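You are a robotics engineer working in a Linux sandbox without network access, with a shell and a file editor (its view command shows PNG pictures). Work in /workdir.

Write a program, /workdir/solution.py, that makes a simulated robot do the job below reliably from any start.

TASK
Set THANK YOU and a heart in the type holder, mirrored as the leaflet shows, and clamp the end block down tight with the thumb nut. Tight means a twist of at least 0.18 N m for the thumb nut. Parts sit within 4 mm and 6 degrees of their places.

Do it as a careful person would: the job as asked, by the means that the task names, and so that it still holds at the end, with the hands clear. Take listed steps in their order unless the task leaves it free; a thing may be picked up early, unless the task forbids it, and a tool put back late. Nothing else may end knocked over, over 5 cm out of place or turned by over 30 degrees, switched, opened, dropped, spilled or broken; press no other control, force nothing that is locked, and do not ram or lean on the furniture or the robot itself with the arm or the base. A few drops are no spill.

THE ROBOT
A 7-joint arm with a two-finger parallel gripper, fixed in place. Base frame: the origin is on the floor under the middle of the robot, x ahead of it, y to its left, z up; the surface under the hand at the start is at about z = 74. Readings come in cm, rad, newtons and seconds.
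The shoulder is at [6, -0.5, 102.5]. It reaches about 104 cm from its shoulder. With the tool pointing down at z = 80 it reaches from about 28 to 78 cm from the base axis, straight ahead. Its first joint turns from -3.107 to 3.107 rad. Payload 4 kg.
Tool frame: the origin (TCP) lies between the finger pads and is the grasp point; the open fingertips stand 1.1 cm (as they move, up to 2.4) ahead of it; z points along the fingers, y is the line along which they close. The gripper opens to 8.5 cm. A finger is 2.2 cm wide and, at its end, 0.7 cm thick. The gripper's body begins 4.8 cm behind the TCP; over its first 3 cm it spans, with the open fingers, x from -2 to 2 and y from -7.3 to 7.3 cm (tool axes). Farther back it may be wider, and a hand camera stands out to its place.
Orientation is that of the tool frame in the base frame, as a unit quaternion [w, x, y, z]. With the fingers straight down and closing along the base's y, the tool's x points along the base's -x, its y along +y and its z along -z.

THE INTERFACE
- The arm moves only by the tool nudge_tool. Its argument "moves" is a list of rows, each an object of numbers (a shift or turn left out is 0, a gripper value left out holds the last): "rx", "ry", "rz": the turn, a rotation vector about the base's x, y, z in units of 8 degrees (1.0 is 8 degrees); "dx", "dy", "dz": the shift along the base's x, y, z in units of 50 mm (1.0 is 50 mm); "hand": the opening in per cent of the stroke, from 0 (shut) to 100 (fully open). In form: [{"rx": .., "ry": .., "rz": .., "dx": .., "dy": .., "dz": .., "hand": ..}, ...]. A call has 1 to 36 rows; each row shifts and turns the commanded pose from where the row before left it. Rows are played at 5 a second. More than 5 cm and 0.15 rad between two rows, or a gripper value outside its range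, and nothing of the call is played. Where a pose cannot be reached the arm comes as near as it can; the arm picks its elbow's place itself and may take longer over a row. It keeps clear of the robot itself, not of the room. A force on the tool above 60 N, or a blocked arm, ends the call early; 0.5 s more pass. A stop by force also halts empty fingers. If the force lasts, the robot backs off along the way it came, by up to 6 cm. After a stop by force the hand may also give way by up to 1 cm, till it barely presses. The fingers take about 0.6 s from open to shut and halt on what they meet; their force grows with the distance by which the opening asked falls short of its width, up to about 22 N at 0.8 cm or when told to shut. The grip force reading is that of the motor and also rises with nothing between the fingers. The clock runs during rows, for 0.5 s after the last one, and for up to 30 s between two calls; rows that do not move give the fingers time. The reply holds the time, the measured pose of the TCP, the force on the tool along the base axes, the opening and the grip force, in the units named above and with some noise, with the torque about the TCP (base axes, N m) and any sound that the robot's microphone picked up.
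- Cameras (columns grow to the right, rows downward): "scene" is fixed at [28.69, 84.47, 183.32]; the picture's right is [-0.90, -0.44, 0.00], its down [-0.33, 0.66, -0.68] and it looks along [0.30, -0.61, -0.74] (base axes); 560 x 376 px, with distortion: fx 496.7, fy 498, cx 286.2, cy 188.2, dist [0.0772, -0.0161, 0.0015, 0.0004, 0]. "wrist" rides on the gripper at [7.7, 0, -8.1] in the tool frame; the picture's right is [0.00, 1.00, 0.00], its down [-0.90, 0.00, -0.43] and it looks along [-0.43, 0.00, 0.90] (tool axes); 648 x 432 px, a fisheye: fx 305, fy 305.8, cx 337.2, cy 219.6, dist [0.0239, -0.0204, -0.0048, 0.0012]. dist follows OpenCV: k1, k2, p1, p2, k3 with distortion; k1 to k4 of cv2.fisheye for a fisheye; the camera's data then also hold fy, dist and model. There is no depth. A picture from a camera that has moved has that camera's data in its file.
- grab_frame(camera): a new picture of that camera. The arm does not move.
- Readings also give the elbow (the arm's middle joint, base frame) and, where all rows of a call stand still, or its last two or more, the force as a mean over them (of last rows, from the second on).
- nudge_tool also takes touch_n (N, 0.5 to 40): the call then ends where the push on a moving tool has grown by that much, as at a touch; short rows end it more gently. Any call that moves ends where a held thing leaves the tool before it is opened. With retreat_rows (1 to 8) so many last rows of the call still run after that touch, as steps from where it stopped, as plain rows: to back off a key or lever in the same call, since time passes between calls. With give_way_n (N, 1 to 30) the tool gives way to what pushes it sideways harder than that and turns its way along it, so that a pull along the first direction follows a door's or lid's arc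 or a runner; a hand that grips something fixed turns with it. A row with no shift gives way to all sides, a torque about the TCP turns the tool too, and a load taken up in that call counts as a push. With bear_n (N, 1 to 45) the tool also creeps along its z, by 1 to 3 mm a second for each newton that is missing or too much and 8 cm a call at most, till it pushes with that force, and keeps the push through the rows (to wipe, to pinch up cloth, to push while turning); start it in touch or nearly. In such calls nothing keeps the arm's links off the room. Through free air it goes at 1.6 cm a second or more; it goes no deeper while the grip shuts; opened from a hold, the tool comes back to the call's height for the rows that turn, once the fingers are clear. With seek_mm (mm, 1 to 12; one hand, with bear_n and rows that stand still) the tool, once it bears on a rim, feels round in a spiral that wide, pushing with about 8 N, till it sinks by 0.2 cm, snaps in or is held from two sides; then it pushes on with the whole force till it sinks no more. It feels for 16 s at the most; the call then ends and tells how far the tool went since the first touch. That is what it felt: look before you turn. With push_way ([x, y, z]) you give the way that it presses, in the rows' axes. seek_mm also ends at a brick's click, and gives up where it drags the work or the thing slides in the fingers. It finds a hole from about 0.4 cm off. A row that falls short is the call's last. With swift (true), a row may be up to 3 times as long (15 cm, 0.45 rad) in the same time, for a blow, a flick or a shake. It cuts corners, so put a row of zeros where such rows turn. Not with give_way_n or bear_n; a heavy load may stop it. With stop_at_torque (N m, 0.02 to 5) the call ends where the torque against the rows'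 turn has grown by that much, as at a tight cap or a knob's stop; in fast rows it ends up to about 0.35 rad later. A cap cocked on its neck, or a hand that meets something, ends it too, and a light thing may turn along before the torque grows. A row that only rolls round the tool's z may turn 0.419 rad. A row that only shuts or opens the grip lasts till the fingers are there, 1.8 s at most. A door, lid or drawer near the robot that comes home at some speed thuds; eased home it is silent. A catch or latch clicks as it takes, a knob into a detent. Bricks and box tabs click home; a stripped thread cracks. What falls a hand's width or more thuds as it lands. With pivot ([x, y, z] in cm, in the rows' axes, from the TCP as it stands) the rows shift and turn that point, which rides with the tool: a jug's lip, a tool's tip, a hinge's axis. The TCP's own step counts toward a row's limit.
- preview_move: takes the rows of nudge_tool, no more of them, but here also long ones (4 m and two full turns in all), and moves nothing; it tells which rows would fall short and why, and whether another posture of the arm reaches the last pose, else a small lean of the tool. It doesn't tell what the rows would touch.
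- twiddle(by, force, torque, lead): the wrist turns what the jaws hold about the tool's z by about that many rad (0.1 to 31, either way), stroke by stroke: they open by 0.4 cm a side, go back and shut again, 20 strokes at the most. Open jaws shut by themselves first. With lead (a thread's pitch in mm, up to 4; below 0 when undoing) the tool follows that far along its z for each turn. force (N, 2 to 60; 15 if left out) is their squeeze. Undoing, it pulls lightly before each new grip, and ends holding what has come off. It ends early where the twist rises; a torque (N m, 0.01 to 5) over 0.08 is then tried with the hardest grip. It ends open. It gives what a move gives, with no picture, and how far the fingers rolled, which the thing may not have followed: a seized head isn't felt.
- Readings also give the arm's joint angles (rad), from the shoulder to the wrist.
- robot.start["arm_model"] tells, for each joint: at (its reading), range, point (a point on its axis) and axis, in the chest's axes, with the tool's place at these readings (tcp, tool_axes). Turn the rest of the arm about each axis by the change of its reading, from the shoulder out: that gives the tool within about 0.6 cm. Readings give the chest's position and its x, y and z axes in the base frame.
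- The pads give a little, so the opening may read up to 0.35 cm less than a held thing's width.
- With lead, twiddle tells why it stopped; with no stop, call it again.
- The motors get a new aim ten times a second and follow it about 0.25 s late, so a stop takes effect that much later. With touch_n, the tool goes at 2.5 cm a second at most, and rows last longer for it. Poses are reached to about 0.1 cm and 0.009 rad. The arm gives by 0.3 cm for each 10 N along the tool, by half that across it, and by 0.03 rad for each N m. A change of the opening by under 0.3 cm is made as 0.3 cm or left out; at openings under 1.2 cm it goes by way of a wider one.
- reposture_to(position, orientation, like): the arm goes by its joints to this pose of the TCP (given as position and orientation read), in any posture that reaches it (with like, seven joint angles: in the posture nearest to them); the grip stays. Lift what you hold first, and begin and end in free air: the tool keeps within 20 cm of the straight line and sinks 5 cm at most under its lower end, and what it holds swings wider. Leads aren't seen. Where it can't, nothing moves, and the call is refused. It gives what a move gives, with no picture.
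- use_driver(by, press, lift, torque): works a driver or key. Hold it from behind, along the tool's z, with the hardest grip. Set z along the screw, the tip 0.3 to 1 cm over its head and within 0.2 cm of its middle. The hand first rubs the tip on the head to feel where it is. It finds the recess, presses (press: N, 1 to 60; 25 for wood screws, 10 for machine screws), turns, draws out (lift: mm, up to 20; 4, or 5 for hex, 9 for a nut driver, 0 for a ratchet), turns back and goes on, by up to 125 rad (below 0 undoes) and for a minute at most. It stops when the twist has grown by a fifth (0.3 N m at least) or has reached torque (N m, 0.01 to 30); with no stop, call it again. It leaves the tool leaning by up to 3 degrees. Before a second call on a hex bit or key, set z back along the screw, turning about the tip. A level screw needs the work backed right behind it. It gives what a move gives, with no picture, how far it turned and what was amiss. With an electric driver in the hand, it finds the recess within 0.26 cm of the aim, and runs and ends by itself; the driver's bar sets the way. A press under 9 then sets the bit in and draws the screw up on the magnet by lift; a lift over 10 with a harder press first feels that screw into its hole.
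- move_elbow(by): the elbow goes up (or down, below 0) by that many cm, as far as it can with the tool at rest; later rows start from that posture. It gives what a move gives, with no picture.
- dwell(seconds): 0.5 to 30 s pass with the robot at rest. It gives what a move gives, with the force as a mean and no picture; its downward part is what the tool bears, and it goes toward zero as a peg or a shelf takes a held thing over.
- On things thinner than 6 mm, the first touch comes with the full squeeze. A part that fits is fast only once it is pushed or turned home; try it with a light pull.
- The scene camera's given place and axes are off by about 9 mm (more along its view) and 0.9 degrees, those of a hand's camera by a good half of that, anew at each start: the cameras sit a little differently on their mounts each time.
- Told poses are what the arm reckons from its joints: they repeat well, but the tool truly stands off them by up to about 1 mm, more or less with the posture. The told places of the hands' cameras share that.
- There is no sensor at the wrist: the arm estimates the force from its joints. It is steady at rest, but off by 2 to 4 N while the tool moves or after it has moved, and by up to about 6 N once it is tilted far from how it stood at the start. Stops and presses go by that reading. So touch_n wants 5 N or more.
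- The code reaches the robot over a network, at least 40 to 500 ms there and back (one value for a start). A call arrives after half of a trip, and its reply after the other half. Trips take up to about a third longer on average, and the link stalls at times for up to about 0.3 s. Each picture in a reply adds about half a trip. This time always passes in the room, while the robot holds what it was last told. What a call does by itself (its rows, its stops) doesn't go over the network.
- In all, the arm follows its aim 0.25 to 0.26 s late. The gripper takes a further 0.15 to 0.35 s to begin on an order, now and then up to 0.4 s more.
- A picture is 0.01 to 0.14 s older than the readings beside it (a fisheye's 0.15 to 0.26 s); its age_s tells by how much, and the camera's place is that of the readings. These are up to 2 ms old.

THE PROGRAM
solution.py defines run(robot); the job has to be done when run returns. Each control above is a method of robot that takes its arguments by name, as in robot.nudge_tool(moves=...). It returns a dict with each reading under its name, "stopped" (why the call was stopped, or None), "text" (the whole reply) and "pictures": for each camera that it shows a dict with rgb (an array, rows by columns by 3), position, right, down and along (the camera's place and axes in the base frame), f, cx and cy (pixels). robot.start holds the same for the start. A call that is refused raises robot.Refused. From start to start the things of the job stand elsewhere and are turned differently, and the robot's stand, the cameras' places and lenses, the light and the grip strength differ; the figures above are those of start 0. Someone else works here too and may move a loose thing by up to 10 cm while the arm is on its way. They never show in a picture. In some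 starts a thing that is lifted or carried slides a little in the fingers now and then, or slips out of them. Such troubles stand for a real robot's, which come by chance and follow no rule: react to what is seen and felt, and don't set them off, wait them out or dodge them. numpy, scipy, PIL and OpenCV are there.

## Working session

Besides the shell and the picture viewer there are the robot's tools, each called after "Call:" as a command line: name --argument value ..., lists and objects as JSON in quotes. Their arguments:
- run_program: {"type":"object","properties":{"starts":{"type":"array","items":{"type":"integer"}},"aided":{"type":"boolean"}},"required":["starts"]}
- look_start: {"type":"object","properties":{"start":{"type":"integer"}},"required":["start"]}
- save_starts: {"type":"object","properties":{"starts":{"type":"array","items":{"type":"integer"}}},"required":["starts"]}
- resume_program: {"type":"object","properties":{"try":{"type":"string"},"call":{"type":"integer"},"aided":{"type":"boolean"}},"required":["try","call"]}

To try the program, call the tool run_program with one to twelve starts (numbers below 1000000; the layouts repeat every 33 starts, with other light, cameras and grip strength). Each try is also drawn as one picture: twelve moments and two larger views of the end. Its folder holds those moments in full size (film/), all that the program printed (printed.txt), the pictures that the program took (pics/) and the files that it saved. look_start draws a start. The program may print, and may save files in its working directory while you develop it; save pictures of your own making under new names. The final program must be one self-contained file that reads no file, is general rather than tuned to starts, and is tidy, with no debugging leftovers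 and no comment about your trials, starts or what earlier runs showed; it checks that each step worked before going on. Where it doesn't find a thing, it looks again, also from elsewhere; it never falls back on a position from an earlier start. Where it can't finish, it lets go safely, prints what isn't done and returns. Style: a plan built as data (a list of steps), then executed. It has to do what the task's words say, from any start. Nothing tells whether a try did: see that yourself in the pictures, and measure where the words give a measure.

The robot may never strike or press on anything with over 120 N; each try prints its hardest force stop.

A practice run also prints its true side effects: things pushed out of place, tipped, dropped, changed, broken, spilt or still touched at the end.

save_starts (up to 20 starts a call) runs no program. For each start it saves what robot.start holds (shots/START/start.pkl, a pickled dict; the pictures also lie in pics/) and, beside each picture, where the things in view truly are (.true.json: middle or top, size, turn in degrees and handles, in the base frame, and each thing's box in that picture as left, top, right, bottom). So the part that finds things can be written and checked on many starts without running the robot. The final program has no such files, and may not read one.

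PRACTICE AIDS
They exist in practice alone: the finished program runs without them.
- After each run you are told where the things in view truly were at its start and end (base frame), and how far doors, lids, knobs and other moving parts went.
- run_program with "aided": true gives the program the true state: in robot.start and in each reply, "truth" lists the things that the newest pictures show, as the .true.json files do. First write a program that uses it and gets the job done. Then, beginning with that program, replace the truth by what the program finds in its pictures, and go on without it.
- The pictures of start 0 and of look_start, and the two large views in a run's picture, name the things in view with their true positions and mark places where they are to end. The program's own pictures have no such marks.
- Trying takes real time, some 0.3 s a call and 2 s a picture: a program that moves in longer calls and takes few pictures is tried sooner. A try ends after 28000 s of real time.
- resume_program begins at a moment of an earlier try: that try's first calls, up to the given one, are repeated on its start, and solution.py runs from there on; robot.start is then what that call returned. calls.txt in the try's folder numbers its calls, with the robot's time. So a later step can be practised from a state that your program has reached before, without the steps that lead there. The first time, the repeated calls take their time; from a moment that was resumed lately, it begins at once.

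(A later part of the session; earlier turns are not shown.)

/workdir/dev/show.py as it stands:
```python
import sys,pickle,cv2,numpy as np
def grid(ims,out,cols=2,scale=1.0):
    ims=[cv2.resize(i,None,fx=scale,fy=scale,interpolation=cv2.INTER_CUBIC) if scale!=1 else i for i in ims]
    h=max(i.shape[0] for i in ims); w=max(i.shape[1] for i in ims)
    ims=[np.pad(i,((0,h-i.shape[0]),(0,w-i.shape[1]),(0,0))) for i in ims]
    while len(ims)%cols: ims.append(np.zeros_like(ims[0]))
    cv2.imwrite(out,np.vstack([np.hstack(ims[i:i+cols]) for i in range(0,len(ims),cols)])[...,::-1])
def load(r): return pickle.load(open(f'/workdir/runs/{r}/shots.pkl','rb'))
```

```bash
cd /workdir && cat src/c_shapes.py src/d_vision.py
```

```text
# -------------------------------------------------------------------------------------- shapes

BRASS, GOLD, DARK, BLACK, RED, WOOD = range(6)      # colour classes
CREASE, CONTOUR, GLYPH = range(3)                   # kinds of edge


def oval(a, b, start=0, end=360, count=24, y=0):
    angles = np.radians(np.linspace(start, end, count, endpoint=abs(end - start) < 360))
    return list(zip(a * np.cos(angles), y + b * np.sin(angles)))


def mirrored(half):
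    return half + [(-x, y) for x, y in reversed(half) if x]


# The type faces as seen from above, in 0.1 mm, with the gold on the left of each outline.
GLYPHS = {
    "T": [mirrored([(18, -85), (18, 55), (62, 55), (62, 85)])],
    "H": [mirrored([(33, -15), (33, -85), (71, -85), (71, 85), (33, 85), (33, 15)])],
    "A": [mirrored([(32, -53), (44, -85), (80, -85), (19, 85)]), [(0, 42), (22, -22), (-22, -22)]],
    "N": [[(-72, -85), (-36, -85), (35, 24), (35, -85), (72, -85), (72, 85), (36, 85), (-35, -24), (-35, 85),
           (-72, 85)]],
    "K": [[(-69, -85), (-25, -85), (32, -8), (32, -85), (69, -85), (69, 85), (32, 85), (32, 12), (-23, 85),
           (-66, 85), (0, 2)]],
    "Y": [mirrored([(18, -85), (18, -15), (73, 85), (35, 85), (0, 14)])],
    "O": [oval(84, 85), oval(47, 53, 360, 0)],
    "U": [oval(68, 62, 180, 360, 9, -23) + [(68, 85), (31, 85)] + oval(31, 31, 360, 180, 7, -22)
          + [(-31, 85), (-68, 85)]],
    "heart": [mirrored([(0, -83), (16, -60), (50, -30), (78, -2), (92, 26), (89, 52), (72, 74), (45, 82), (18, 72),
                        (0, 46)])],
    "L": [[(-45, -85), (45, -85), (45, 85), (9, 85), (9, -55), (-45, -55)]],
    "E": [[(-50, -85), (50, -85), (50, 85), (-50, 85), (-50, 55), (13, 55), (13, 15), (-43, 15), (-43, -15),
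           (13, -15), (13, -55), (-50, -55)]],
    "V": [mirrored([(21, -85), (82, 85), (45, 85), (0, -44)])],
}


def glyph_depth(name, points):
    """How far points of a block's top lie inside its glyph; below 0 outside."""
    mask = cv2.fillPoly(np.zeros((301, 301), np.uint8),
                        [np.round(np.add(loop, 150)).astype(np.int32) for loop in GLYPHS[name]], 1)
    depth = cv2.distanceTransform(mask, cv2.DIST_L2, 5) - cv2.distanceTransform(1 - mask, cv2.DIST_L2, 5)
    column, row = np.moveaxis(np.round(points[..., :2] * 100 + 150).astype(int), -1, 0)
    return depth[row, column] / 100


class Thing:
    """A rigid thing: its solid, samples of its edges and of its skin, and where it was last seen.

    A row of edges holds a point, the edge's direction, the two faces' normals and the kind of edge.
    A row of skin holds a point, its normal, the area that it stands for and its colour class.
    """

    def __init__(self, name, *spans):
        self.name, self.solid, self.pose = name, Boxes.spanning(*spans), None
        self.edges, self.skin = np.zeros((0, 13)), np.zeros((0, 8))
        self.symmetries = [np.eye(3)]

    def add_edge(self, start, end, normal, other_normal, kind=CREASE, step=0.2):
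        way = np.subtract(end, start)
        count = max(1, round(np.linalg.norm(way) / step))
        rows = [[*(start + way * (i + 0.5) / count), *unit(way), *normal, *other_normal, kind] for i in range(count)]
        self.edges = np.vstack([self.edges, rows])

    def add_loop(self, outline, z, kind=CREASE, facing=UP, walled=False, step=0.2):
        for a, b in zip(outline, outline[1:] + outline[:1]):
            wall = unit(np.array([b[1] - a[1], a[0] - b[0], 0])) if walled else facing
            self.add_edge(np.array([*a, z]), np.array([*b, z]), facing, wall, kind, step)

    def add_prism(self, outline, half_height, colour, kind):
        """The edges and the skin of an upright prism round the origin."""
        corners = np.array([[x, y, 0] for x, y in outline])
        sides = np.roll(corners, -1, 0) - corners
        normals = unit(np.cross(sides, UP))
        for corner, side, normal, before in zip(corners, sides, normals, np.roll(normals, 1, 0)):
            self.add_edge(corner - half_height * UP, corner + half_height * UP, normal, before, kind)
            shares = (0.5,) if kind == CONTOUR else (0.12, 0.5, 0.88)
            area = np.linalg.norm(side) * 2 * half_height / (3 * len(shares))
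            self.add_skin([corner + side * share + height * half_height * UP
                           for share in shares for height in (-0.75, 0, 0.75)], normal, area, colour)
        for sign in (1, -1):
            self.add_loop(outline, sign * half_height, facing=sign * UP, walled=True)
            points = plane_grid(frame(sign * half_height * UP), 1.4, 1.4, 0.56).reshape(-1, 3)
            inside = (((points[:, None] - corners) * normals).sum(2) < -0.08).all(1)
            self.add_skin(points[inside], sign * UP, 0.56 ** 2, colour)

    def add_skin(self, points, normal, area, colour):
        self.skin = np.vstack([self.skin, [[*point, *normal, area, colour] for point in points]])

    @property
    def centre(self):
        return self.pose[:3, 3]

    def boxes(self):
        return self.solid.at(self.pose)


def rectangle(xs, ys):
    return [(xs[0], ys[0]), (xs[1], ys[0]), (xs[1], ys[1]), (xs[0], ys[1])]


def make_part(name):
    """A loose part, with its frame in the middle of its body."""
    size = {END: END_SIZE, NUT: (2 * NUT_RADIUS, 2 * NUT_RADIUS, NUT_HEIGHT)}.get(name) or (
        WIDTHS[name], TYPE_DEPTH, TYPE_HEIGHT if name in GLYPHS else SPACE_HEIGHT)
    spans, top = [(-length / 2, length / 2) for length in size], size[2] / 2
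    part = Thing(name, [*spans[:2], (-top, top + RELIEF * (name in GLYPHS))])
    part.size, part.colour = np.array(size), BRASS if name in WIDTHS else DARK
    if name == NUT:
        part.add_prism(oval(NUT_RADIUS, NUT_RADIUS), top, DARK, CONTOUR)
    else:
        part.add_prism(rectangle(*spans[:2]), top, part.colour, CREASE)
    if name in GLYPHS:
        for loop in GLYPHS[name]:
            part.add_loop([(x / 100, y / 100) for x, y in loop], top + RELIEF, GLYPH, step=0.12)
        part.skin = part.skin[part.skin[:, 5] < 0.5]
        face = plane_grid(frame(top * UP), size[0] / 2 - 0.12, size[1] / 2 - 0.15, 0.07).reshape(-1, 3)
        depth = glyph_depth(name, face)
        for points, colour in ((face[depth > 0.1] + RELIEF * UP, GOLD), (face[depth < -0.19], DARK)):
            part.add_skin(points[np.linspace(0, len(points) - 1, 24).astype(int)], UP, size[0] * size[1] / 48, colour)
    elif name != "space":
        for sign in (1, -1):
            part.add_loop(oval(HOLE_RADIUS[name], HOLE_RADIUS[name], count=16), sign * top, facing=sign * UP)
            part.add_skin([(x, y, sign * top) for x, y in oval(0.13, 0.13, count=5)], sign * UP, 0.3, BLACK)
    spins = 24 if name == NUT else 2 if name in ("H", "N", "O", "space", END) else 1
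    flips = (0,) if name in GLYPHS else (0, 180)
    part.symmetries = [turn("zx", [360 * i / spins, flip]) for flip in flips for i in range(spins)]
    return part


def make_holder():
    plate = ((-22.55, 1.95), (-3.2, 3.2), (0, FLOOR))
    rails = [((-21.15, 0), ys, (FLOOR, RAIL_TOP)) for ys in ((1.33, 2.1), (-2.1, -1.33))]
    stop = ((0, 1.4), (-2.1, 2.1), (FLOOR, 2.5))
    stud = ((STUD_X - 0.25, STUD_X + 0.25), (-0.25, 0.25), (FLOOR, STUD_TOP))
    holder = Thing("type holder", plate, *rails, stop, stud)
    for (xs, ys, zs), bevel in zip((plate, *rails, stop), (0.1, 0.02, 0.02, 0.03)):
        holder.add_loop(rectangle(np.add(xs, (bevel, -bevel)), np.add(ys, (bevel, -bevel))), zs[1], step=0.3)
    return holder


def make_case():
    xs, ys, rim = (-12.5, 12.5), (-6.75, 6.75), (0, 0.9)
    return Thing("type case", (xs, ys, (0, CASE_FLOOR)), (xs, (-6.75, -6.3), rim), (xs, (6.3, 6.75), rim),
                 ((-12.5, -12.05), ys, rim), ((12.05, 12.5), ys, rim))


# -------------------------------------------------------------------------------------- vision

def table_tint(rgb):
    """The colour of the table, which fills most of a picture taken from high up."""
    colour = np.median(rgb[20:240:3, 150:520:3].reshape(-1, 3), axis=0)
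    return colour / colour.mean()


class View:
    """One picture of the wrist camera, with its colours sorted into classes."""

    def __init__(self, picture, mount, tint, hand):
        self.focal = np.array([picture["f"], picture["fy"]])
        self.middle, self.lens = np.array([picture["cx"], picture["cy"]]), np.array(picture["dist"])
        axes = np.transpose([picture[key] for key in ("right", "down", "along")])
        self.told = frame(picture["position"], Rotation.from_matrix(axes).as_matrix())
        self.hand = hand
        self.remount(mount)
        self.sort_colours(picture["rgb"] / tint)

    def remount(self, mount):
        """Corrects the camera's told place by a shift and a turn in its own axes."""
        true = self.told @ frame(mount[:3], Rotation.from_rotvec(mount[3:6], degrees=True).as_matrix())
        self.eye, self.axes = true[:3, 3], true[:3, :3]

    def sort_colours(self, rgb):
        rgb = cv2.GaussianBlur(rgb.astype(np.float32), (0, 0), 0.7)
        sample = rgb[10:250:4, 60:600:4].reshape(-1, 3)
        grey = np.ptp(sample, axis=1) < 0.15 * sample.max(1)
        rgb /= np.percentile(sample[grey] if grey.sum() > 100 else sample, 65)
        red, green, blue = np.log(rgb + 0.06).transpose(2, 0, 1)
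        light, warm, yellow = rgb.mean(2), red - blue, 2 * green - red - blue
        brass = ramp(yellow, 0.06, 0.26) * ramp(warm, 0.25, 0.5)
        glare = ramp(light, 0.7, 1) * ramp(yellow, 0.02, 0.08) * ramp(warm, 0.04, 0.12)
        shade = light / cv2.blur(cv2.morphologyEx(light, cv2.MORPH_CLOSE, np.ones((81, 81))), (41, 41)).clip(0.75, 1.1)
        self.classes = np.dstack([brass,
                                  np.maximum(brass * ramp(light, 0.25, 0.45), glare),
                                  ramp(shade, 0.72, 0.48) * ramp(abs(warm), 0.6, 0.35),
                                  ramp(shade, 0.24, 0.12),
                                  ramp(-yellow, 0.4, 0.7) * ramp(warm, 0.4, 0.7),
                                  ramp(warm, 0.18, 0.36) * ramp(abs(yellow + 0.05), 0.35, 0.2)])
        self.light = light
        self.channels = np.dstack([np.sqrt(rgb / 3), 0.15 * brass]).astype(np.float32)
        rows, columns = np.indices(light.shape)
        self.lit = np.hypot(columns - self.middle[0], rows - self.middle[1]) < 1.04 * self.focal[0]
        self.lit[:3], self.lit[-3:], self.lit[:, :3], self.lit[:, -3:] = False, False, False, False

    def project(self, points):
        local = (points - self.eye) @ self.axes
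        radius = np.hypot(local[..., 0], local[..., 1]) + 1e-9
        angle = np.minimum(np.arctan2(radius, local[..., 2]), 1.4)
        bent = angle * np.polyval([*self.lens[::-1], 1], angle ** 2)
        return local[..., :2] * (bent / radius)[..., None] * self.focal + self.middle

    def read(self, image, pixels):
        """An image's values at the nearest pixels."""
        column, row = np.moveaxis(np.rint(pixels).astype(int), -1, 0)
        return image[row.clip(0, image.shape[0] - 1), column.clip(0, image.shape[1] - 1)]

    def sample(self, image, pixels):
        """An image's interpolated values at a two-dimensional array of pixels."""
        return cv2.remap(image.astype(np.float32, copy=False), pixels.astype(np.float32), None, cv2.INTER_LINEAR)

    def uncovered(self, things=()):
        """The pixels that show neither the hand nor one of the things."""
        mask = np.zeros(self.lit.shape, np.uint8)
        for boxes, margin in [(self.hand, 0.3)] + [(thing.boxes(), 0.1) for thing in things]:
            for corners in boxes.grown(margin).corners():
                points = np.concatenate([corners[:, None] * share + corners * (1 - share) for share in (0.25, 0.5)])
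                points = points.reshape(-1, 3)
                points = points[unit(points - self.eye) @ self.axes[:, 2] > 0.2]
                if len(points):
                    cv2.fillConvexPoly(mask, cv2.convexHull(np.rint(self.project(points)).astype(np.int32)), 1)
        return self.lit & (mask == 0)


def find_edges(thing, pose, view, blockers, span):
    """Looks for a thing's visible edges up to span pixels beside where the pose puts them.

    Gives the edges' rows, their normals in the picture, their offsets along these, and their strengths.
    """
    edges, points = thing.edges, apply(pose, thing.edges[:, :3])
    sight = unit(view.eye - points) @ pose[:3, :3]
    first, second = (edges[:, 6:9] * sight).sum(1), (edges[:, 9:12] * sight).sum(1)
    pixels = view.project(points)
    along = view.project(apply(pose, edges[:, :3] + 0.02 * edges[:, 3:6])) - pixels
    seen = np.where(edges[:, 12] == CONTOUR, first * second < 0, np.maximum(first, second) > 0.15)
    seen &= view.read(view.lit, pixels) & (abs((edges[:, 3:6] * sight).sum(1)) < 0.96)
    seen &= Boxes.joined([view.hand, blockers.grown(-0.1)]).first_hit(view.eye, points) > 0.99
    normals = unit(along[seen, ::-1] * [1, -1])
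    if not seen.any():
        return edges[seen], normals, np.zeros(0), np.zeros(0)
    steps = np.arange(-span - 1, span + 1.1, 0.5)
    profiles = view.sample(view.channels, pixels[seen, None] + steps[:, None] * normals[:, None])
    slopes = profiles[:, 2:] - profiles[:, :-2]
    slopes = np.where(edges[seen, 12:] == GLYPH, slopes[..., :3].sum(2).clip(0) / 3 ** 0.5,
                      np.linalg.norm(slopes, axis=2))
    before, here, after = slopes[:, :-2], slopes[:, 1:-1], slopes[:, 2:]
    merit = np.where((here >= before) & (here > after), here, 0) * np.exp(-(steps[2:-2] / span) ** 2)
    best = np.arange(len(merit)), merit.argmax(1)
    between = (before - after)[best] / np.minimum((before - 2 * here + after)[best], -1e-9) / 4
    strength = np.where(merit[best] > 0, ramp(here[best], 0.006, 0.04), 0)
    return edges[seen], normals, steps[2:-2][best[1]] + between.clip(-0.5, 0.5), strength


def fit_edges(thing, start, views, blockers, spread, axes=np.eye(3), spans=(6, 4, 3, 2, 2)):
    """Moves a thing from the start pose till its edges lie on those in the pictures.

    spread tells how far it may be off, along and round the axes. Gives the pose and the share of edges found.
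    """
    def moved(change):
        change = change * spread
        spin = Rotation.from_rotvec(axes @ change[3:], degrees=True).as_matrix()
        return frame(start[:3, 3] + axes @ change[:3], spin @ start[:3, :3])

    change, support = np.zeros(6), 0.0
    for span in spans:
        poses = [moved(change)] + [moved(change + 0.01 * step) for step in np.eye(6)]
        slopes, offsets, strengths = [], [], []
        for view in views:
            edges, normals, offset, strength = find_edges(thing, poses[0], view, blockers, span)
            across = np.array([(view.project(apply(pose, edges[:, :3])) * normals).sum(1) for pose in poses])
            slopes.append((across[1:] - across[0]).T / 0.01)
            offsets.append(offset)
            strengths.append(strength)
        slopes, offsets, strengths = map(np.concatenate, (slopes, offsets, strengths))
        if len(offsets) < 15:
            return start, 0.0
        step = np.zeros(6)
        for _ in range(5):
            weights = 0.4 * strengths / (1 + ((offsets - slopes @ step) / (0.3 * span)) ** 2)
            step = np.linalg.solve(slopes.T * weights @ slopes + np.eye(6), slopes.T @ (weights * offsets) - change)
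        change = change + step
        support = np.mean(ramp(strengths, 0, 0.5) * ramp(abs(offsets - slopes @ step), 1.5, 0.7))
    return moved(change), support


class Evidence:
    """What some views show of a part's colours, where neither the hand nor another part explains it."""

    def __init__(self, part, views, others, scene):
        self.part, self.views, self.scene, self.maps = part, views, scene, []
        self.random = np.random.default_rng(len(views))
        for view in views:
            own = view.classes[..., :DARK].max(2) if part.colour == BRASS else view.classes[..., DARK]
            layers = np.dstack([2 * view.classes[..., :RED] - 1, own, np.ones_like(own)])
            self.maps.append(layers * view.uncovered(others)[..., None])

    def likeness(self, poses):
        """For each pose: 1 if the part's colours fill its outline and end there, down to -1 if they are absent."""
        skin, edges = self.part.skin, self.part.edges[self.part.edges[:, 12] != GLYPH][::3]
        halo = edges[:, :3] + 0.3 * unit(edges[:, 6:9] + edges[:, 9:12])
        turns, centres = poses[:, :3, :3], poses[:, :3, 3]
        points = np.vstack([skin[:, :3], halo]) @ turns.transpose(0, 2, 1) + centres[:, None]
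        total, shown = 0, 0
        for view, image in zip(self.views, self.maps):
            sight = np.einsum("pi,pij->pj", unit(view.eye - centres), turns)
            area = (sight @ skin[:, 3:6].T).clip(0) * skin[:, 6]
            area /= area.sum(1, keepdims=True)
            rim = (sight @ edges[:, 6:9].T) * (sight @ edges[:, 9:12].T) < 0
            values = view.read(image, view.project(points))
            total += (area * values[:, np.arange(len(skin)), skin[:, 7].astype(int)]).sum(1)
            total -= (rim * values[:, len(skin):, -2]).sum(1) / rim.sum(1).clip(1)
            shown += (area * values[:, :len(skin), -1]).sum(1)
        return total / np.maximum(shown, 0.6 * len(self.views))

    def spots(self, grid, step, count):
        """The points of a level grid where the views agree best on a patch of the part's size and colour."""
        votes = sum(view.read(image[..., -2:], view.project(grid)) for view, image in zip(self.views, self.maps))
        agreed = (votes[..., 0] / np.maximum(votes[..., 1], min(2, len(self.views)))).astype(np.float32) ** 2
        blob = cv2.GaussianBlur(agreed, (0, 0), 0.6 / step) - 1.5 * cv2.GaussianBlur(agreed, (0, 0), 3 / step)
        peaks = np.argwhere((blob == cv2.dilate(blob, np.ones((round(3 / step),) * 2))) & (blob > 0.05))
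        return [grid[tuple(peak)] for peak in sorted(peaks, key=lambda peak: -blob[tuple(peak)])[:count]]

    def climb(self, poses, scales, keep, settle, level):
        """Improves the best poses by random trials of shrinking size; gives the best ones first."""
        poses = settle(poses, level)
        poses = poses[np.argsort(-self.likeness(poses))[:keep]]
        for scale in scales:
            trials = np.repeat(poses[:, None], 16, 1)
            spins = self.random.normal(0, 0.6 * scale, (len(poses) * 15, 3)) * (UP if level else 1)
            trials[:, 1:, :3, :3] = Rotation.from_rotvec(spins).as_matrix().reshape(-1, 15, 3, 3) @ poses[:, None, :3, :3]
            trials[:, 1:, :3, 3] += self.random.normal(0, scale, (len(poses), 15, 3))
            trials = settle(trials.reshape(-1, 4, 4), level)
            poses = trials[self.likeness(trials).reshape(-1, 16).argmax(1) + 16 * np.arange(len(poses))]
        return poses[np.argsort(-self.likeness(poses))]

    def best_pose(self, spot):
        """The part's pose near a spot, flat on any of its faces or leaning, and a score up to 2 for it."""
        ground = self.scene.grown([-0.15, -0.15, 0]).heights(plane_grid(frame(spot), 6, 6, 0.1))

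        def settle(poses, level):
            points = self.part.edges[::3, :3] @ poses[:, :3, :3].transpose(0, 2, 1) + poses[:, None, :3, 3]
            column, row = np.rint(60 + (points - spot)[..., :2] * [10, -10]).astype(int).clip(0, 120).transpose(2, 0, 1)
            rise = (ground[row, column] - points[..., 2]).max(1)
            poses[:, 2, 3] += rise if level else (rise - 0.1).clip(0)
            return poses

        def scatter(attitudes):
            poses = np.tile(np.eye(4), (len(attitudes), 1, 1))
            poses[:, :3, :3] = turn("z", self.random.uniform(0, 360, (len(poses), 1))) @ attitudes
            poses[:, :3, 3] = spot + self.random.normal(0, 0.6, (len(poses), 3))
            return poses

        def refit(pose, spread, bonus):
            pose, support = fit_edges(self.part, pose, self.views, self.scene, spread, spans=(5, 3, 2, 2))
            return self.likeness(pose[None])[0] + support + bonus, pose

        results = []
        for face in turn("xy", [(0, 0), (90, 0), (-90, 0), (0, 90), (0, -90), (180, 0)]):
            best = self.climb(scatter(np.tile(face, (400, 1, 1))), (0.3, 0.2, 0.12), 6, settle, True)[0]
            for spin in (0, 90, 180, 270):
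                start = frame(best[:3, 3], turn("z", spin) @ best[:3, :3])
                start = self.climb(start[None], (0.15, 0.1, 0.06), 1, settle, True)[0]
                results.append(refit(start, [0.3, 0.3, 0, 0, 0, 10], 0.08))
        poses = self.climb(scatter(Rotation.random(1500, self.random).as_matrix()), (0.3, 0.3, 0.2, 0.2, 0.12), 24,
                           settle, False)
        poses = np.array([pose @ frame(axes=quarter) for pose in poses[:3] for quarter in QUARTER_TURNS])
        for pose in self.climb(poses, (0.15, 0.1, 0.1, 0.06, 0.06), 24, settle, False)[:8]:
            results.append(refit(pose, [0.3, 0.3, 0.3, 10, 10, 10], 0))
        return max(results, key=lambda result: result[0])


def read_type(view, top):
    """Reads the glyphs that stand upright in the frame top, at its height: name -> (middle, score)."""
    step = 0.06
    grid = plane_grid(top, 15, 9, step)
    pixels = view.project(grid)
    picture = view.sample(view.light, pixels)
    free = view.read(view.uncovered(), pixels) & (unit(view.eye - grid)[..., 2] > 0.65)
    golden = cv2.blur(view.sample(view.classes[..., GOLD], pixels), (25, 25)) > 0.08
    usable, maps = cv2.erode((free * 1).astype(np.uint8), np.ones((33, 33))) & golden, {}
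    for name in GLYPHS:
        face = plane_grid(frame(), step * (WIDTHS[name] / 2 // step), 18 * step, step)
        template = cv2.GaussianBlur(ramp(glyph_depth(name, face), -0.03, 0.03).astype(np.float32), (0, 0), 1.0)
        margins = [(length // 2,) * 2 for length in template.shape]
        maps[name] = np.pad(cv2.matchTemplate(picture, template, cv2.TM_CCOEFF_NORMED), margins) * usable
    found = {}
    while maps:
        name = max(maps, key=lambda key: maps[key].max())
        scores = maps.pop(name)
        if scores.max() < 0.75:
            break
        found[name] = grid[np.unravel_index(scores.argmax(), scores.shape)], scores.max()
        taken = np.linalg.norm(grid - found[name][0], axis=2) < 1.6
        for other in maps.values():
            other[taken] = 0
    return found


def patches(views, colour, grid, step, size):
    """Level rectangles of one colour that the views agree on, the nearest to the size first, as frames."""
    votes = np.zeros(grid.shape[:2] + (2,))
    for view in views:
        free = view.uncovered()
        votes += view.read(np.dstack([view.classes[..., colour] * free, free]), view.project(grid))
    mask = (votes[..., 0] > 0.5 * np.maximum(votes[..., 1], 1)).astype(np.uint8)
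    mask = cv2.morphologyEx(mask, cv2.MORPH_CLOSE, np.ones((1 + 2 * round(min(size) / 8 / step),) * 2))
    found = []
    for contour in cv2.findContours(mask, cv2.RETR_EXTERNAL, cv2.CHAIN_APPROX_NONE)[0]:
        points = grid[contour[:, 0, 1], contour[:, 0, 0]]
        middle, sides, yaw = cv2.minAreaRect(points[:, :2].astype(np.float32))
        if (sides[0] > sides[1]) != (size[0] > size[1]):
            sides, yaw = sides[::-1], yaw + 90
        misfit = abs(np.log((np.array(sides) + step) / size)).sum()
        if misfit < 1.0:
            found.append((misfit, frame([*middle, points[0, 2]], turn("z", yaw))))
    return [pose for _, pose in sorted(found, key=lambda entry: entry[0])]


def channel_yaw(views, stop):
    """The holder's yaw: the way from the red stop in which the views show the sharpest parallel lines."""
    strip = plane_grid(frame([-11, 0, 0]), 8, 3.6, 0.1)[:, ::4]

    def sharpness(yaw):
        grid, total = apply(frame(stop, turn("z", yaw)), strip), 0
        for view, mask in zip(views, masks):
            pixels = view.project(grid)
            free = view.read(mask, pixels)
            steps = np.diff(view.sample(view.light, pixels), axis=0).clip(-0.04, 0.04) * (free[1:] & free[:-1])
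            total += abs(steps.sum(1)).sum()
        return total

    masks = [view.uncovered() for view in views]
    rough = max(np.arange(0, 360, 1.0), key=sharpness)
    return max(rough + np.arange(-1, 1.01, 0.1), key=sharpness)


def adjust_mount(sightings, mount, height):
    """The camera's mount, and the height of the glyphs, that best explain (view, name, pixel) sightings.

    The sightings also carry a first guess of each glyph's place. Gives the places too, and the misfit in pixels.
    """
    places = {name: place[:2] for _, name, _, place in sightings}
    names, views = list(places), list(dict.fromkeys(view for view, *_ in sightings))
    groups = [(view, [names.index(s[1]) for s in sightings if s[0] is view],
               np.array([s[2] for s in sightings if s[0] is view])) for view in views]

    def misfit(values):
        points = np.c_[values[7:].reshape(-1, 2), np.full(len(names), values[6])]
        errors = []
        for view, indices, pixels in groups:
            view.remount(values)
            errors.append((view.project(points[indices]) - pixels).ravel())
        return np.concatenate(errors + [0.3 * values[:6], [values[6] - height]])

    result = least_squares(misfit, np.r_[mount, height, np.ravel(list(places.values()))], loss="soft_l1", f_scale=0.5)
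    error = np.median(abs(misfit(result.x)))
    return result.x[:6], result.x[6], dict(zip(names, result.x[7:].reshape(-1, 2))), error
```

```bash
cd /workdir && cat dev/tail.py dev/digest.sh dev/lib.py; ls runs; ls dev /tmp/t*.py; nproc
```

```text
# ---- development wrapper (not part of the final program)
import pickle as _pk, time as _tm, traceback as _tb
_LOG=open('log.txt','w'); _SH=[]; _ST={'truth':{},'tag':'','job':None}
np.set_printoptions(suppress=True,linewidth=200,precision=2)
def _log(*a): print('[%.0f]'%_ST['job'].arm.reading['time'],*a,file=_LOG,flush=True)
def _short(n):
    if n.startswith('letter'): return n.split()[1].upper()
    return {'heart type block':'heart','blank space block':'space'}.get(n,n)
def _tr(n):
    t=_ST['truth'].get(n); return '' if not t else f"TRUE {t['centre']} y{t.get('yaw')} t{t.get('tilt')}"
def _ps(T): return 'None' if T is None else f"{T[:3,3].round(2)} y{heading(T[:,0]):.1f} up{T[2,:3].round(2)}"
class _Rob:
    def __init__(s,r): s._r=r; s.start=r.start; s.Refused=r.Refused; s.n=0
    def __getattr__(s,k):
        f=getattr(s._r,k)
        def g(**kw):
            s.n+=1; r=f(**kw)
            for t in r.get('truth') or []: _ST['truth'][_short(t['name'])]=t
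            if k=='grab_frame':
                j=_ST['job']; d=dict(r['pictures']['wrist']); d['jpg']=cv2.imencode('.png',d.pop('rgb'))[1]
                d.update(tag=_ST['tag'],call=s.n,truth=r.get('truth'),reading={a:b for a,b in j.arm.reading.items() if a not in('pictures','text','truth','arm_model')},
                   mount=j.mount,tint=j.tint,table=j.table,poses={t.name:t.pose for t in (j.holder,j.case,*j.parts.values())},carried=j.carried and (j.carried[0].name,j.carried[1]))
                _SH.append(d)
            elif k=='preview_move':
                if 'would fall short' in r['text'] or not _ST.get('pv'): _log('preview',r['text'][:200].replace('\n',' | ')); _ST['pv']=1
            else:
                snd=[l[:80] for l in r['text'].split('\n') if 'sound' in l or 'heard' in l or 'microphone' in l]
                if r['stopped'] or snd: _log('  call',s.n,'STOP',(r['stopped'] or '')[11:58],r['position'],r['wrist_force'],snd)
            return r
        return g
def _wrap(cls,name,before=None,after=None):
    f=getattr(cls,name)
    def g(self,*a,**k):
        old=_ST['tag']
        if before: before(self,*a)
        try: r=f(self,*a,**k)
        except (Missed,Failed) as e:
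            if not getattr(e,'told',0): _log('RAISE',type(e).__name__,e,'in',name); e.told=1
            raise
        finally: _ST['tag']=old
        if after: after(self,r,*a)
        return r
    setattr(cls,name,g)
def _tag(t):
    def b(self,*a): _ST['tag']=t+' '+(getattr(a[0],'name',str(a[0])) if a and not isinstance(a[0],np.ndarray) else '')
    return b
_fe=fit_edges
def fit_edges(*a,**k):
    r=_fe(*a,**k); _ST['sup']=r[1]; _ST['fit']=r[0]; return r
_lk=Evidence.likeness
def _lk2(self,p):
    r=_lk(self,p); _ST['lk']=r[0]; return r
Evidence.likeness=_lk2
def _b_place(self,n): _ST['tag']='place '+n; _log('PLACE',n,'call',self.arm.robot.n,'shot',len(_SH),'cpu',round(_tm.process_time()))
_wrap(Job,'place',_b_place)
_wrap(Job,'survey_case',_tag('sweep'))
_wrap(Job,'calibrate',_tag('calib'),lambda s,r,*a:_log('calib',r,s.mount,round(s.table,3),'case',_ps(s.case.pose),_tr('type case'),'missing',[n for n in WIDTHS if s.parts[n].pose is None]))
_wrap(Job,'survey_holder',_tag('holder'),lambda s,r:_log('holder',apply(s.holder.pose,[-10.3,0,0]),round(heading(s.holder.pose[:,0]),2),_tr('type holder')))
_wrap(Job,'track',None,lambda s,r,p,v:(not r or not _ST['tag'].startswith('calib')) and _log('  track',p.name,r,'sup %.2f lk %.2f'%(_ST['sup'],_ST.get('lk',0)),_ps(_ST['fit']),_tr(p.name)))
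_wrap(Evidence,'best_pose',None,lambda s,r,sp:_log('    cand',s.part.name,np.round(sp,1),'%.2f'%r[0],_ps(r[1])))
_wrap(Job,'spot',None,lambda s,r,p,*a:_log('  spot',p.name,r,_ps(p.pose),_tr(p.name)))
_wrap(Job,'search',lambda s,p,pl:(_tag('search')(s,p),_log('SEARCH',p.name,pl,'call',s.arm.robot.n,'shot',len(_SH))))
_wrap(Job,'choose',None,lambda s,r,p,m:_log('  choose',hand_pose(p.pose@np.linalg.inv(r.hold)),'->',hand_pose(r.target@np.linalg.inv(r.hold)),r.into_holder,'w',r.width,'hold',r.hold[:3,3]))
_wrap(Job,'pick',_tag('pick')); _wrap(Job,'put',_tag('put')); _wrap(Job,'check',_tag('check')); _wrap(Job,'tighten',lambda s:_log('TIGHTEN call',s.arm.robot.n))
_wrap(Job,'check_hold',lambda s,*a:_ST.update(h=s.carried[1]),lambda s,r,*a:_log('  hold',s.carried[1][:3,3],'d',s.carried[1][:3,3]-_ST['h'][:3,3],'ang %.1f'%angle_between(s.carried[1],_ST['h']),'est',(s.arm.frame@s.carried[1])[:3,3],_tr(s.carried[0].name)))
_wrap(Job,'refit_holder',None,lambda s,r,*a:_log('  holder',apply(s.holder.pose,[-10.3,0,0]),'%.2f'%_ST['sup']))
_wrap(Job,'release',lambda s,pose,w:_log('  release err',(s.arm.frame@s.carried[1])[:3,3]-pose[:3,3],'goal',pose[:3,3],s.arm.reading['wrist_force'],_tr(s.carried[0].name)))
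_wrap(Job,'let_go',lambda s:_log('LET_GO',s.arm.pose,s.arm.opening))
_wrap(Turner,'strain',None,lambda s,r:_log('  strain',np.array(r),'idle %.2f'%np.mean(s.idle),'turned %.0f'%s.turned,_tr(NUT)))
_wrap(Turner,'stroke',None,lambda s,r:(not r or s.turned<160) and _log('  stroke',r,'lean',s.lean,s.half,'turned %.0f'%s.turned,_tr(NUT)))
_ji=Job.__init__
def _ji2(self,r): _ji(self,r); _ST['job']=self
Job.__init__=_ji2
_run=run
def run(robot):
    try: _run(_Rob(robot))
    except Exception: _log(_tb.format_exc()); print(_tb.format_exc()[-600:])
    finally:
        _log('END cpu',round(_tm.process_time()),{n:(t['centre'],t.get('yaw'),t.get('tilt')) for n,t in _ST['truth'].items()})
        _pk.dump(_SH,open('shots.pkl','wb'))
#!/bin/bash
for d in "$@"; do echo "== $d"; grep -E "calib|^\S+ holder|RAISE|SEARCH|False|strain|STOP.*(force on the tool (rose|exce|was)|block|left)|Traceback|Error" /workdir/runs/$d/log.txt | grep -v "choose" | sed -E 's/TRUE/T/; s/up\[[^]]*\]//; s/ +/ /g' | cut -c1-${W:-135}; done
import sys,glob,json,pickle; sys.path.insert(0,'/workdir/dev')
from show import grid,load
exec(''.join(open(f).read() for f in sorted(glob.glob('/workdir/src/[a-y]_*.py'))))
def qm(q): return Rotation.from_quat([q[1],q[2],q[3],q[0]]).as_matrix()
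def mkview(p,mount,tint):
    r=p['reading']; R=qm(r['orientation']); H=frame(np.array(r['position'])+2.4*R[:,2],R)
    v=View(p,mount,tint,gripper_boxes(r['width']).at(H)); v.rgb=p['rgb']; v.H=H; return v
def short(n):
    if n.startswith('letter'): return n.split()[1].upper()
    return {'heart type block':'heart','blank space block':'space'}.get(n,n)
def truth(st):
    T={}
    for f in ('wrist','scene'): T.update({short(t['name']):t for t in json.load(open(f'/workdir/shots/{st}/pics/000_{f}.true.json'))['things']})
    h=pickle.load(open('/workdir/dev/holders.pkl','rb')); T.setdefault('type holder',{'centre':h.get(st%33)})
    return T
NONE=Boxes.spanning(((0,1),(0,1),(0,1)))
def draw(v,items,scale=2,crop=None,blockers=NONE):
    im=cv2.resize(v.rgb,None,fx=scale,fy=scale,interpolation=cv2.INTER_CUBIC)
    for th,pose,col in items:
        e,n,o,s=find_edges(th,pose,v,blockers,2)
        for uv in v.project(apply(pose,e[:,:3])): cv2.circle(im,tuple(np.rint(((uv+0.5)*scale-0.5)*8).astype(int)),6,col,-1,cv2.LINE_AA,3)
    if crop is not None:
        c=np.rint(v.project(crop[0])*scale).astype(int); h=crop[1]*scale; im=np.pad(im,((h,h),(h,h),(0,0)))[max(c[1],0):max(c[1],0)+2*h,max(c[0],0):max(c[0],0)+2*h]
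    return im

def shots(run):
    S=pickle.load(open(f'/workdir/runs/{run}/shots.pkl','rb'))
    for p in S:
        if 'jpg' in p: p['rgb']=cv2.imdecode(p['jpg'],1)
    return S
def save(path,ims,cols):
    h=max(i.shape[0] for i in ims); w=max(i.shape[1] for i in ims); ims=[np.pad(i,((0,h-i.shape[0]),(0,w-i.shape[1]),(0,0))) for i in ims]
    ims+= [np.zeros_like(ims[0])]*(-len(ims)%cols)
    cv2.imwrite(path,np.vstack([np.hstack(ims[i:i+cols]) for i in range(0,len(ims),cols)])[...,::-1])
np.set_printoptions(suppress=True,precision=2,linewidth=200)
003_start7
004_start7
005_start0
005_start6
006_start5
007_start5
008_start10
008_start12
008_start15
008_start16
008_start23
008_start26
008_start27
008_start29
008_start4
008_start6
009_start3
009_start5
010_start3
011_start0
011_start3
012_start5
013_start15
013_start16
013_start17
013_start19
013_start20
013_start29
013_start3
013_start9
/tmp/t.py
/tmp/t1.py
/tmp/t10.py
/tmp/t11.py
/tmp/t12.py
/tmp/t13.py
/tmp/t14.py
/tmp/t15.py
/tmp/t2.py
/tmp/t3.py
/tmp/t4.py
/tmp/t5.py
/tmp/t6.py
/tmp/t7.py
/tmp/t8.py
/tmp/t9.py

dev:
base.py
cal1.py
digest.sh
fix.pkl
glyph_avg.pkl
glyphs.py
holders.pkl
lib.py
mont.py
show.py
tail.py
vis.py
2
```

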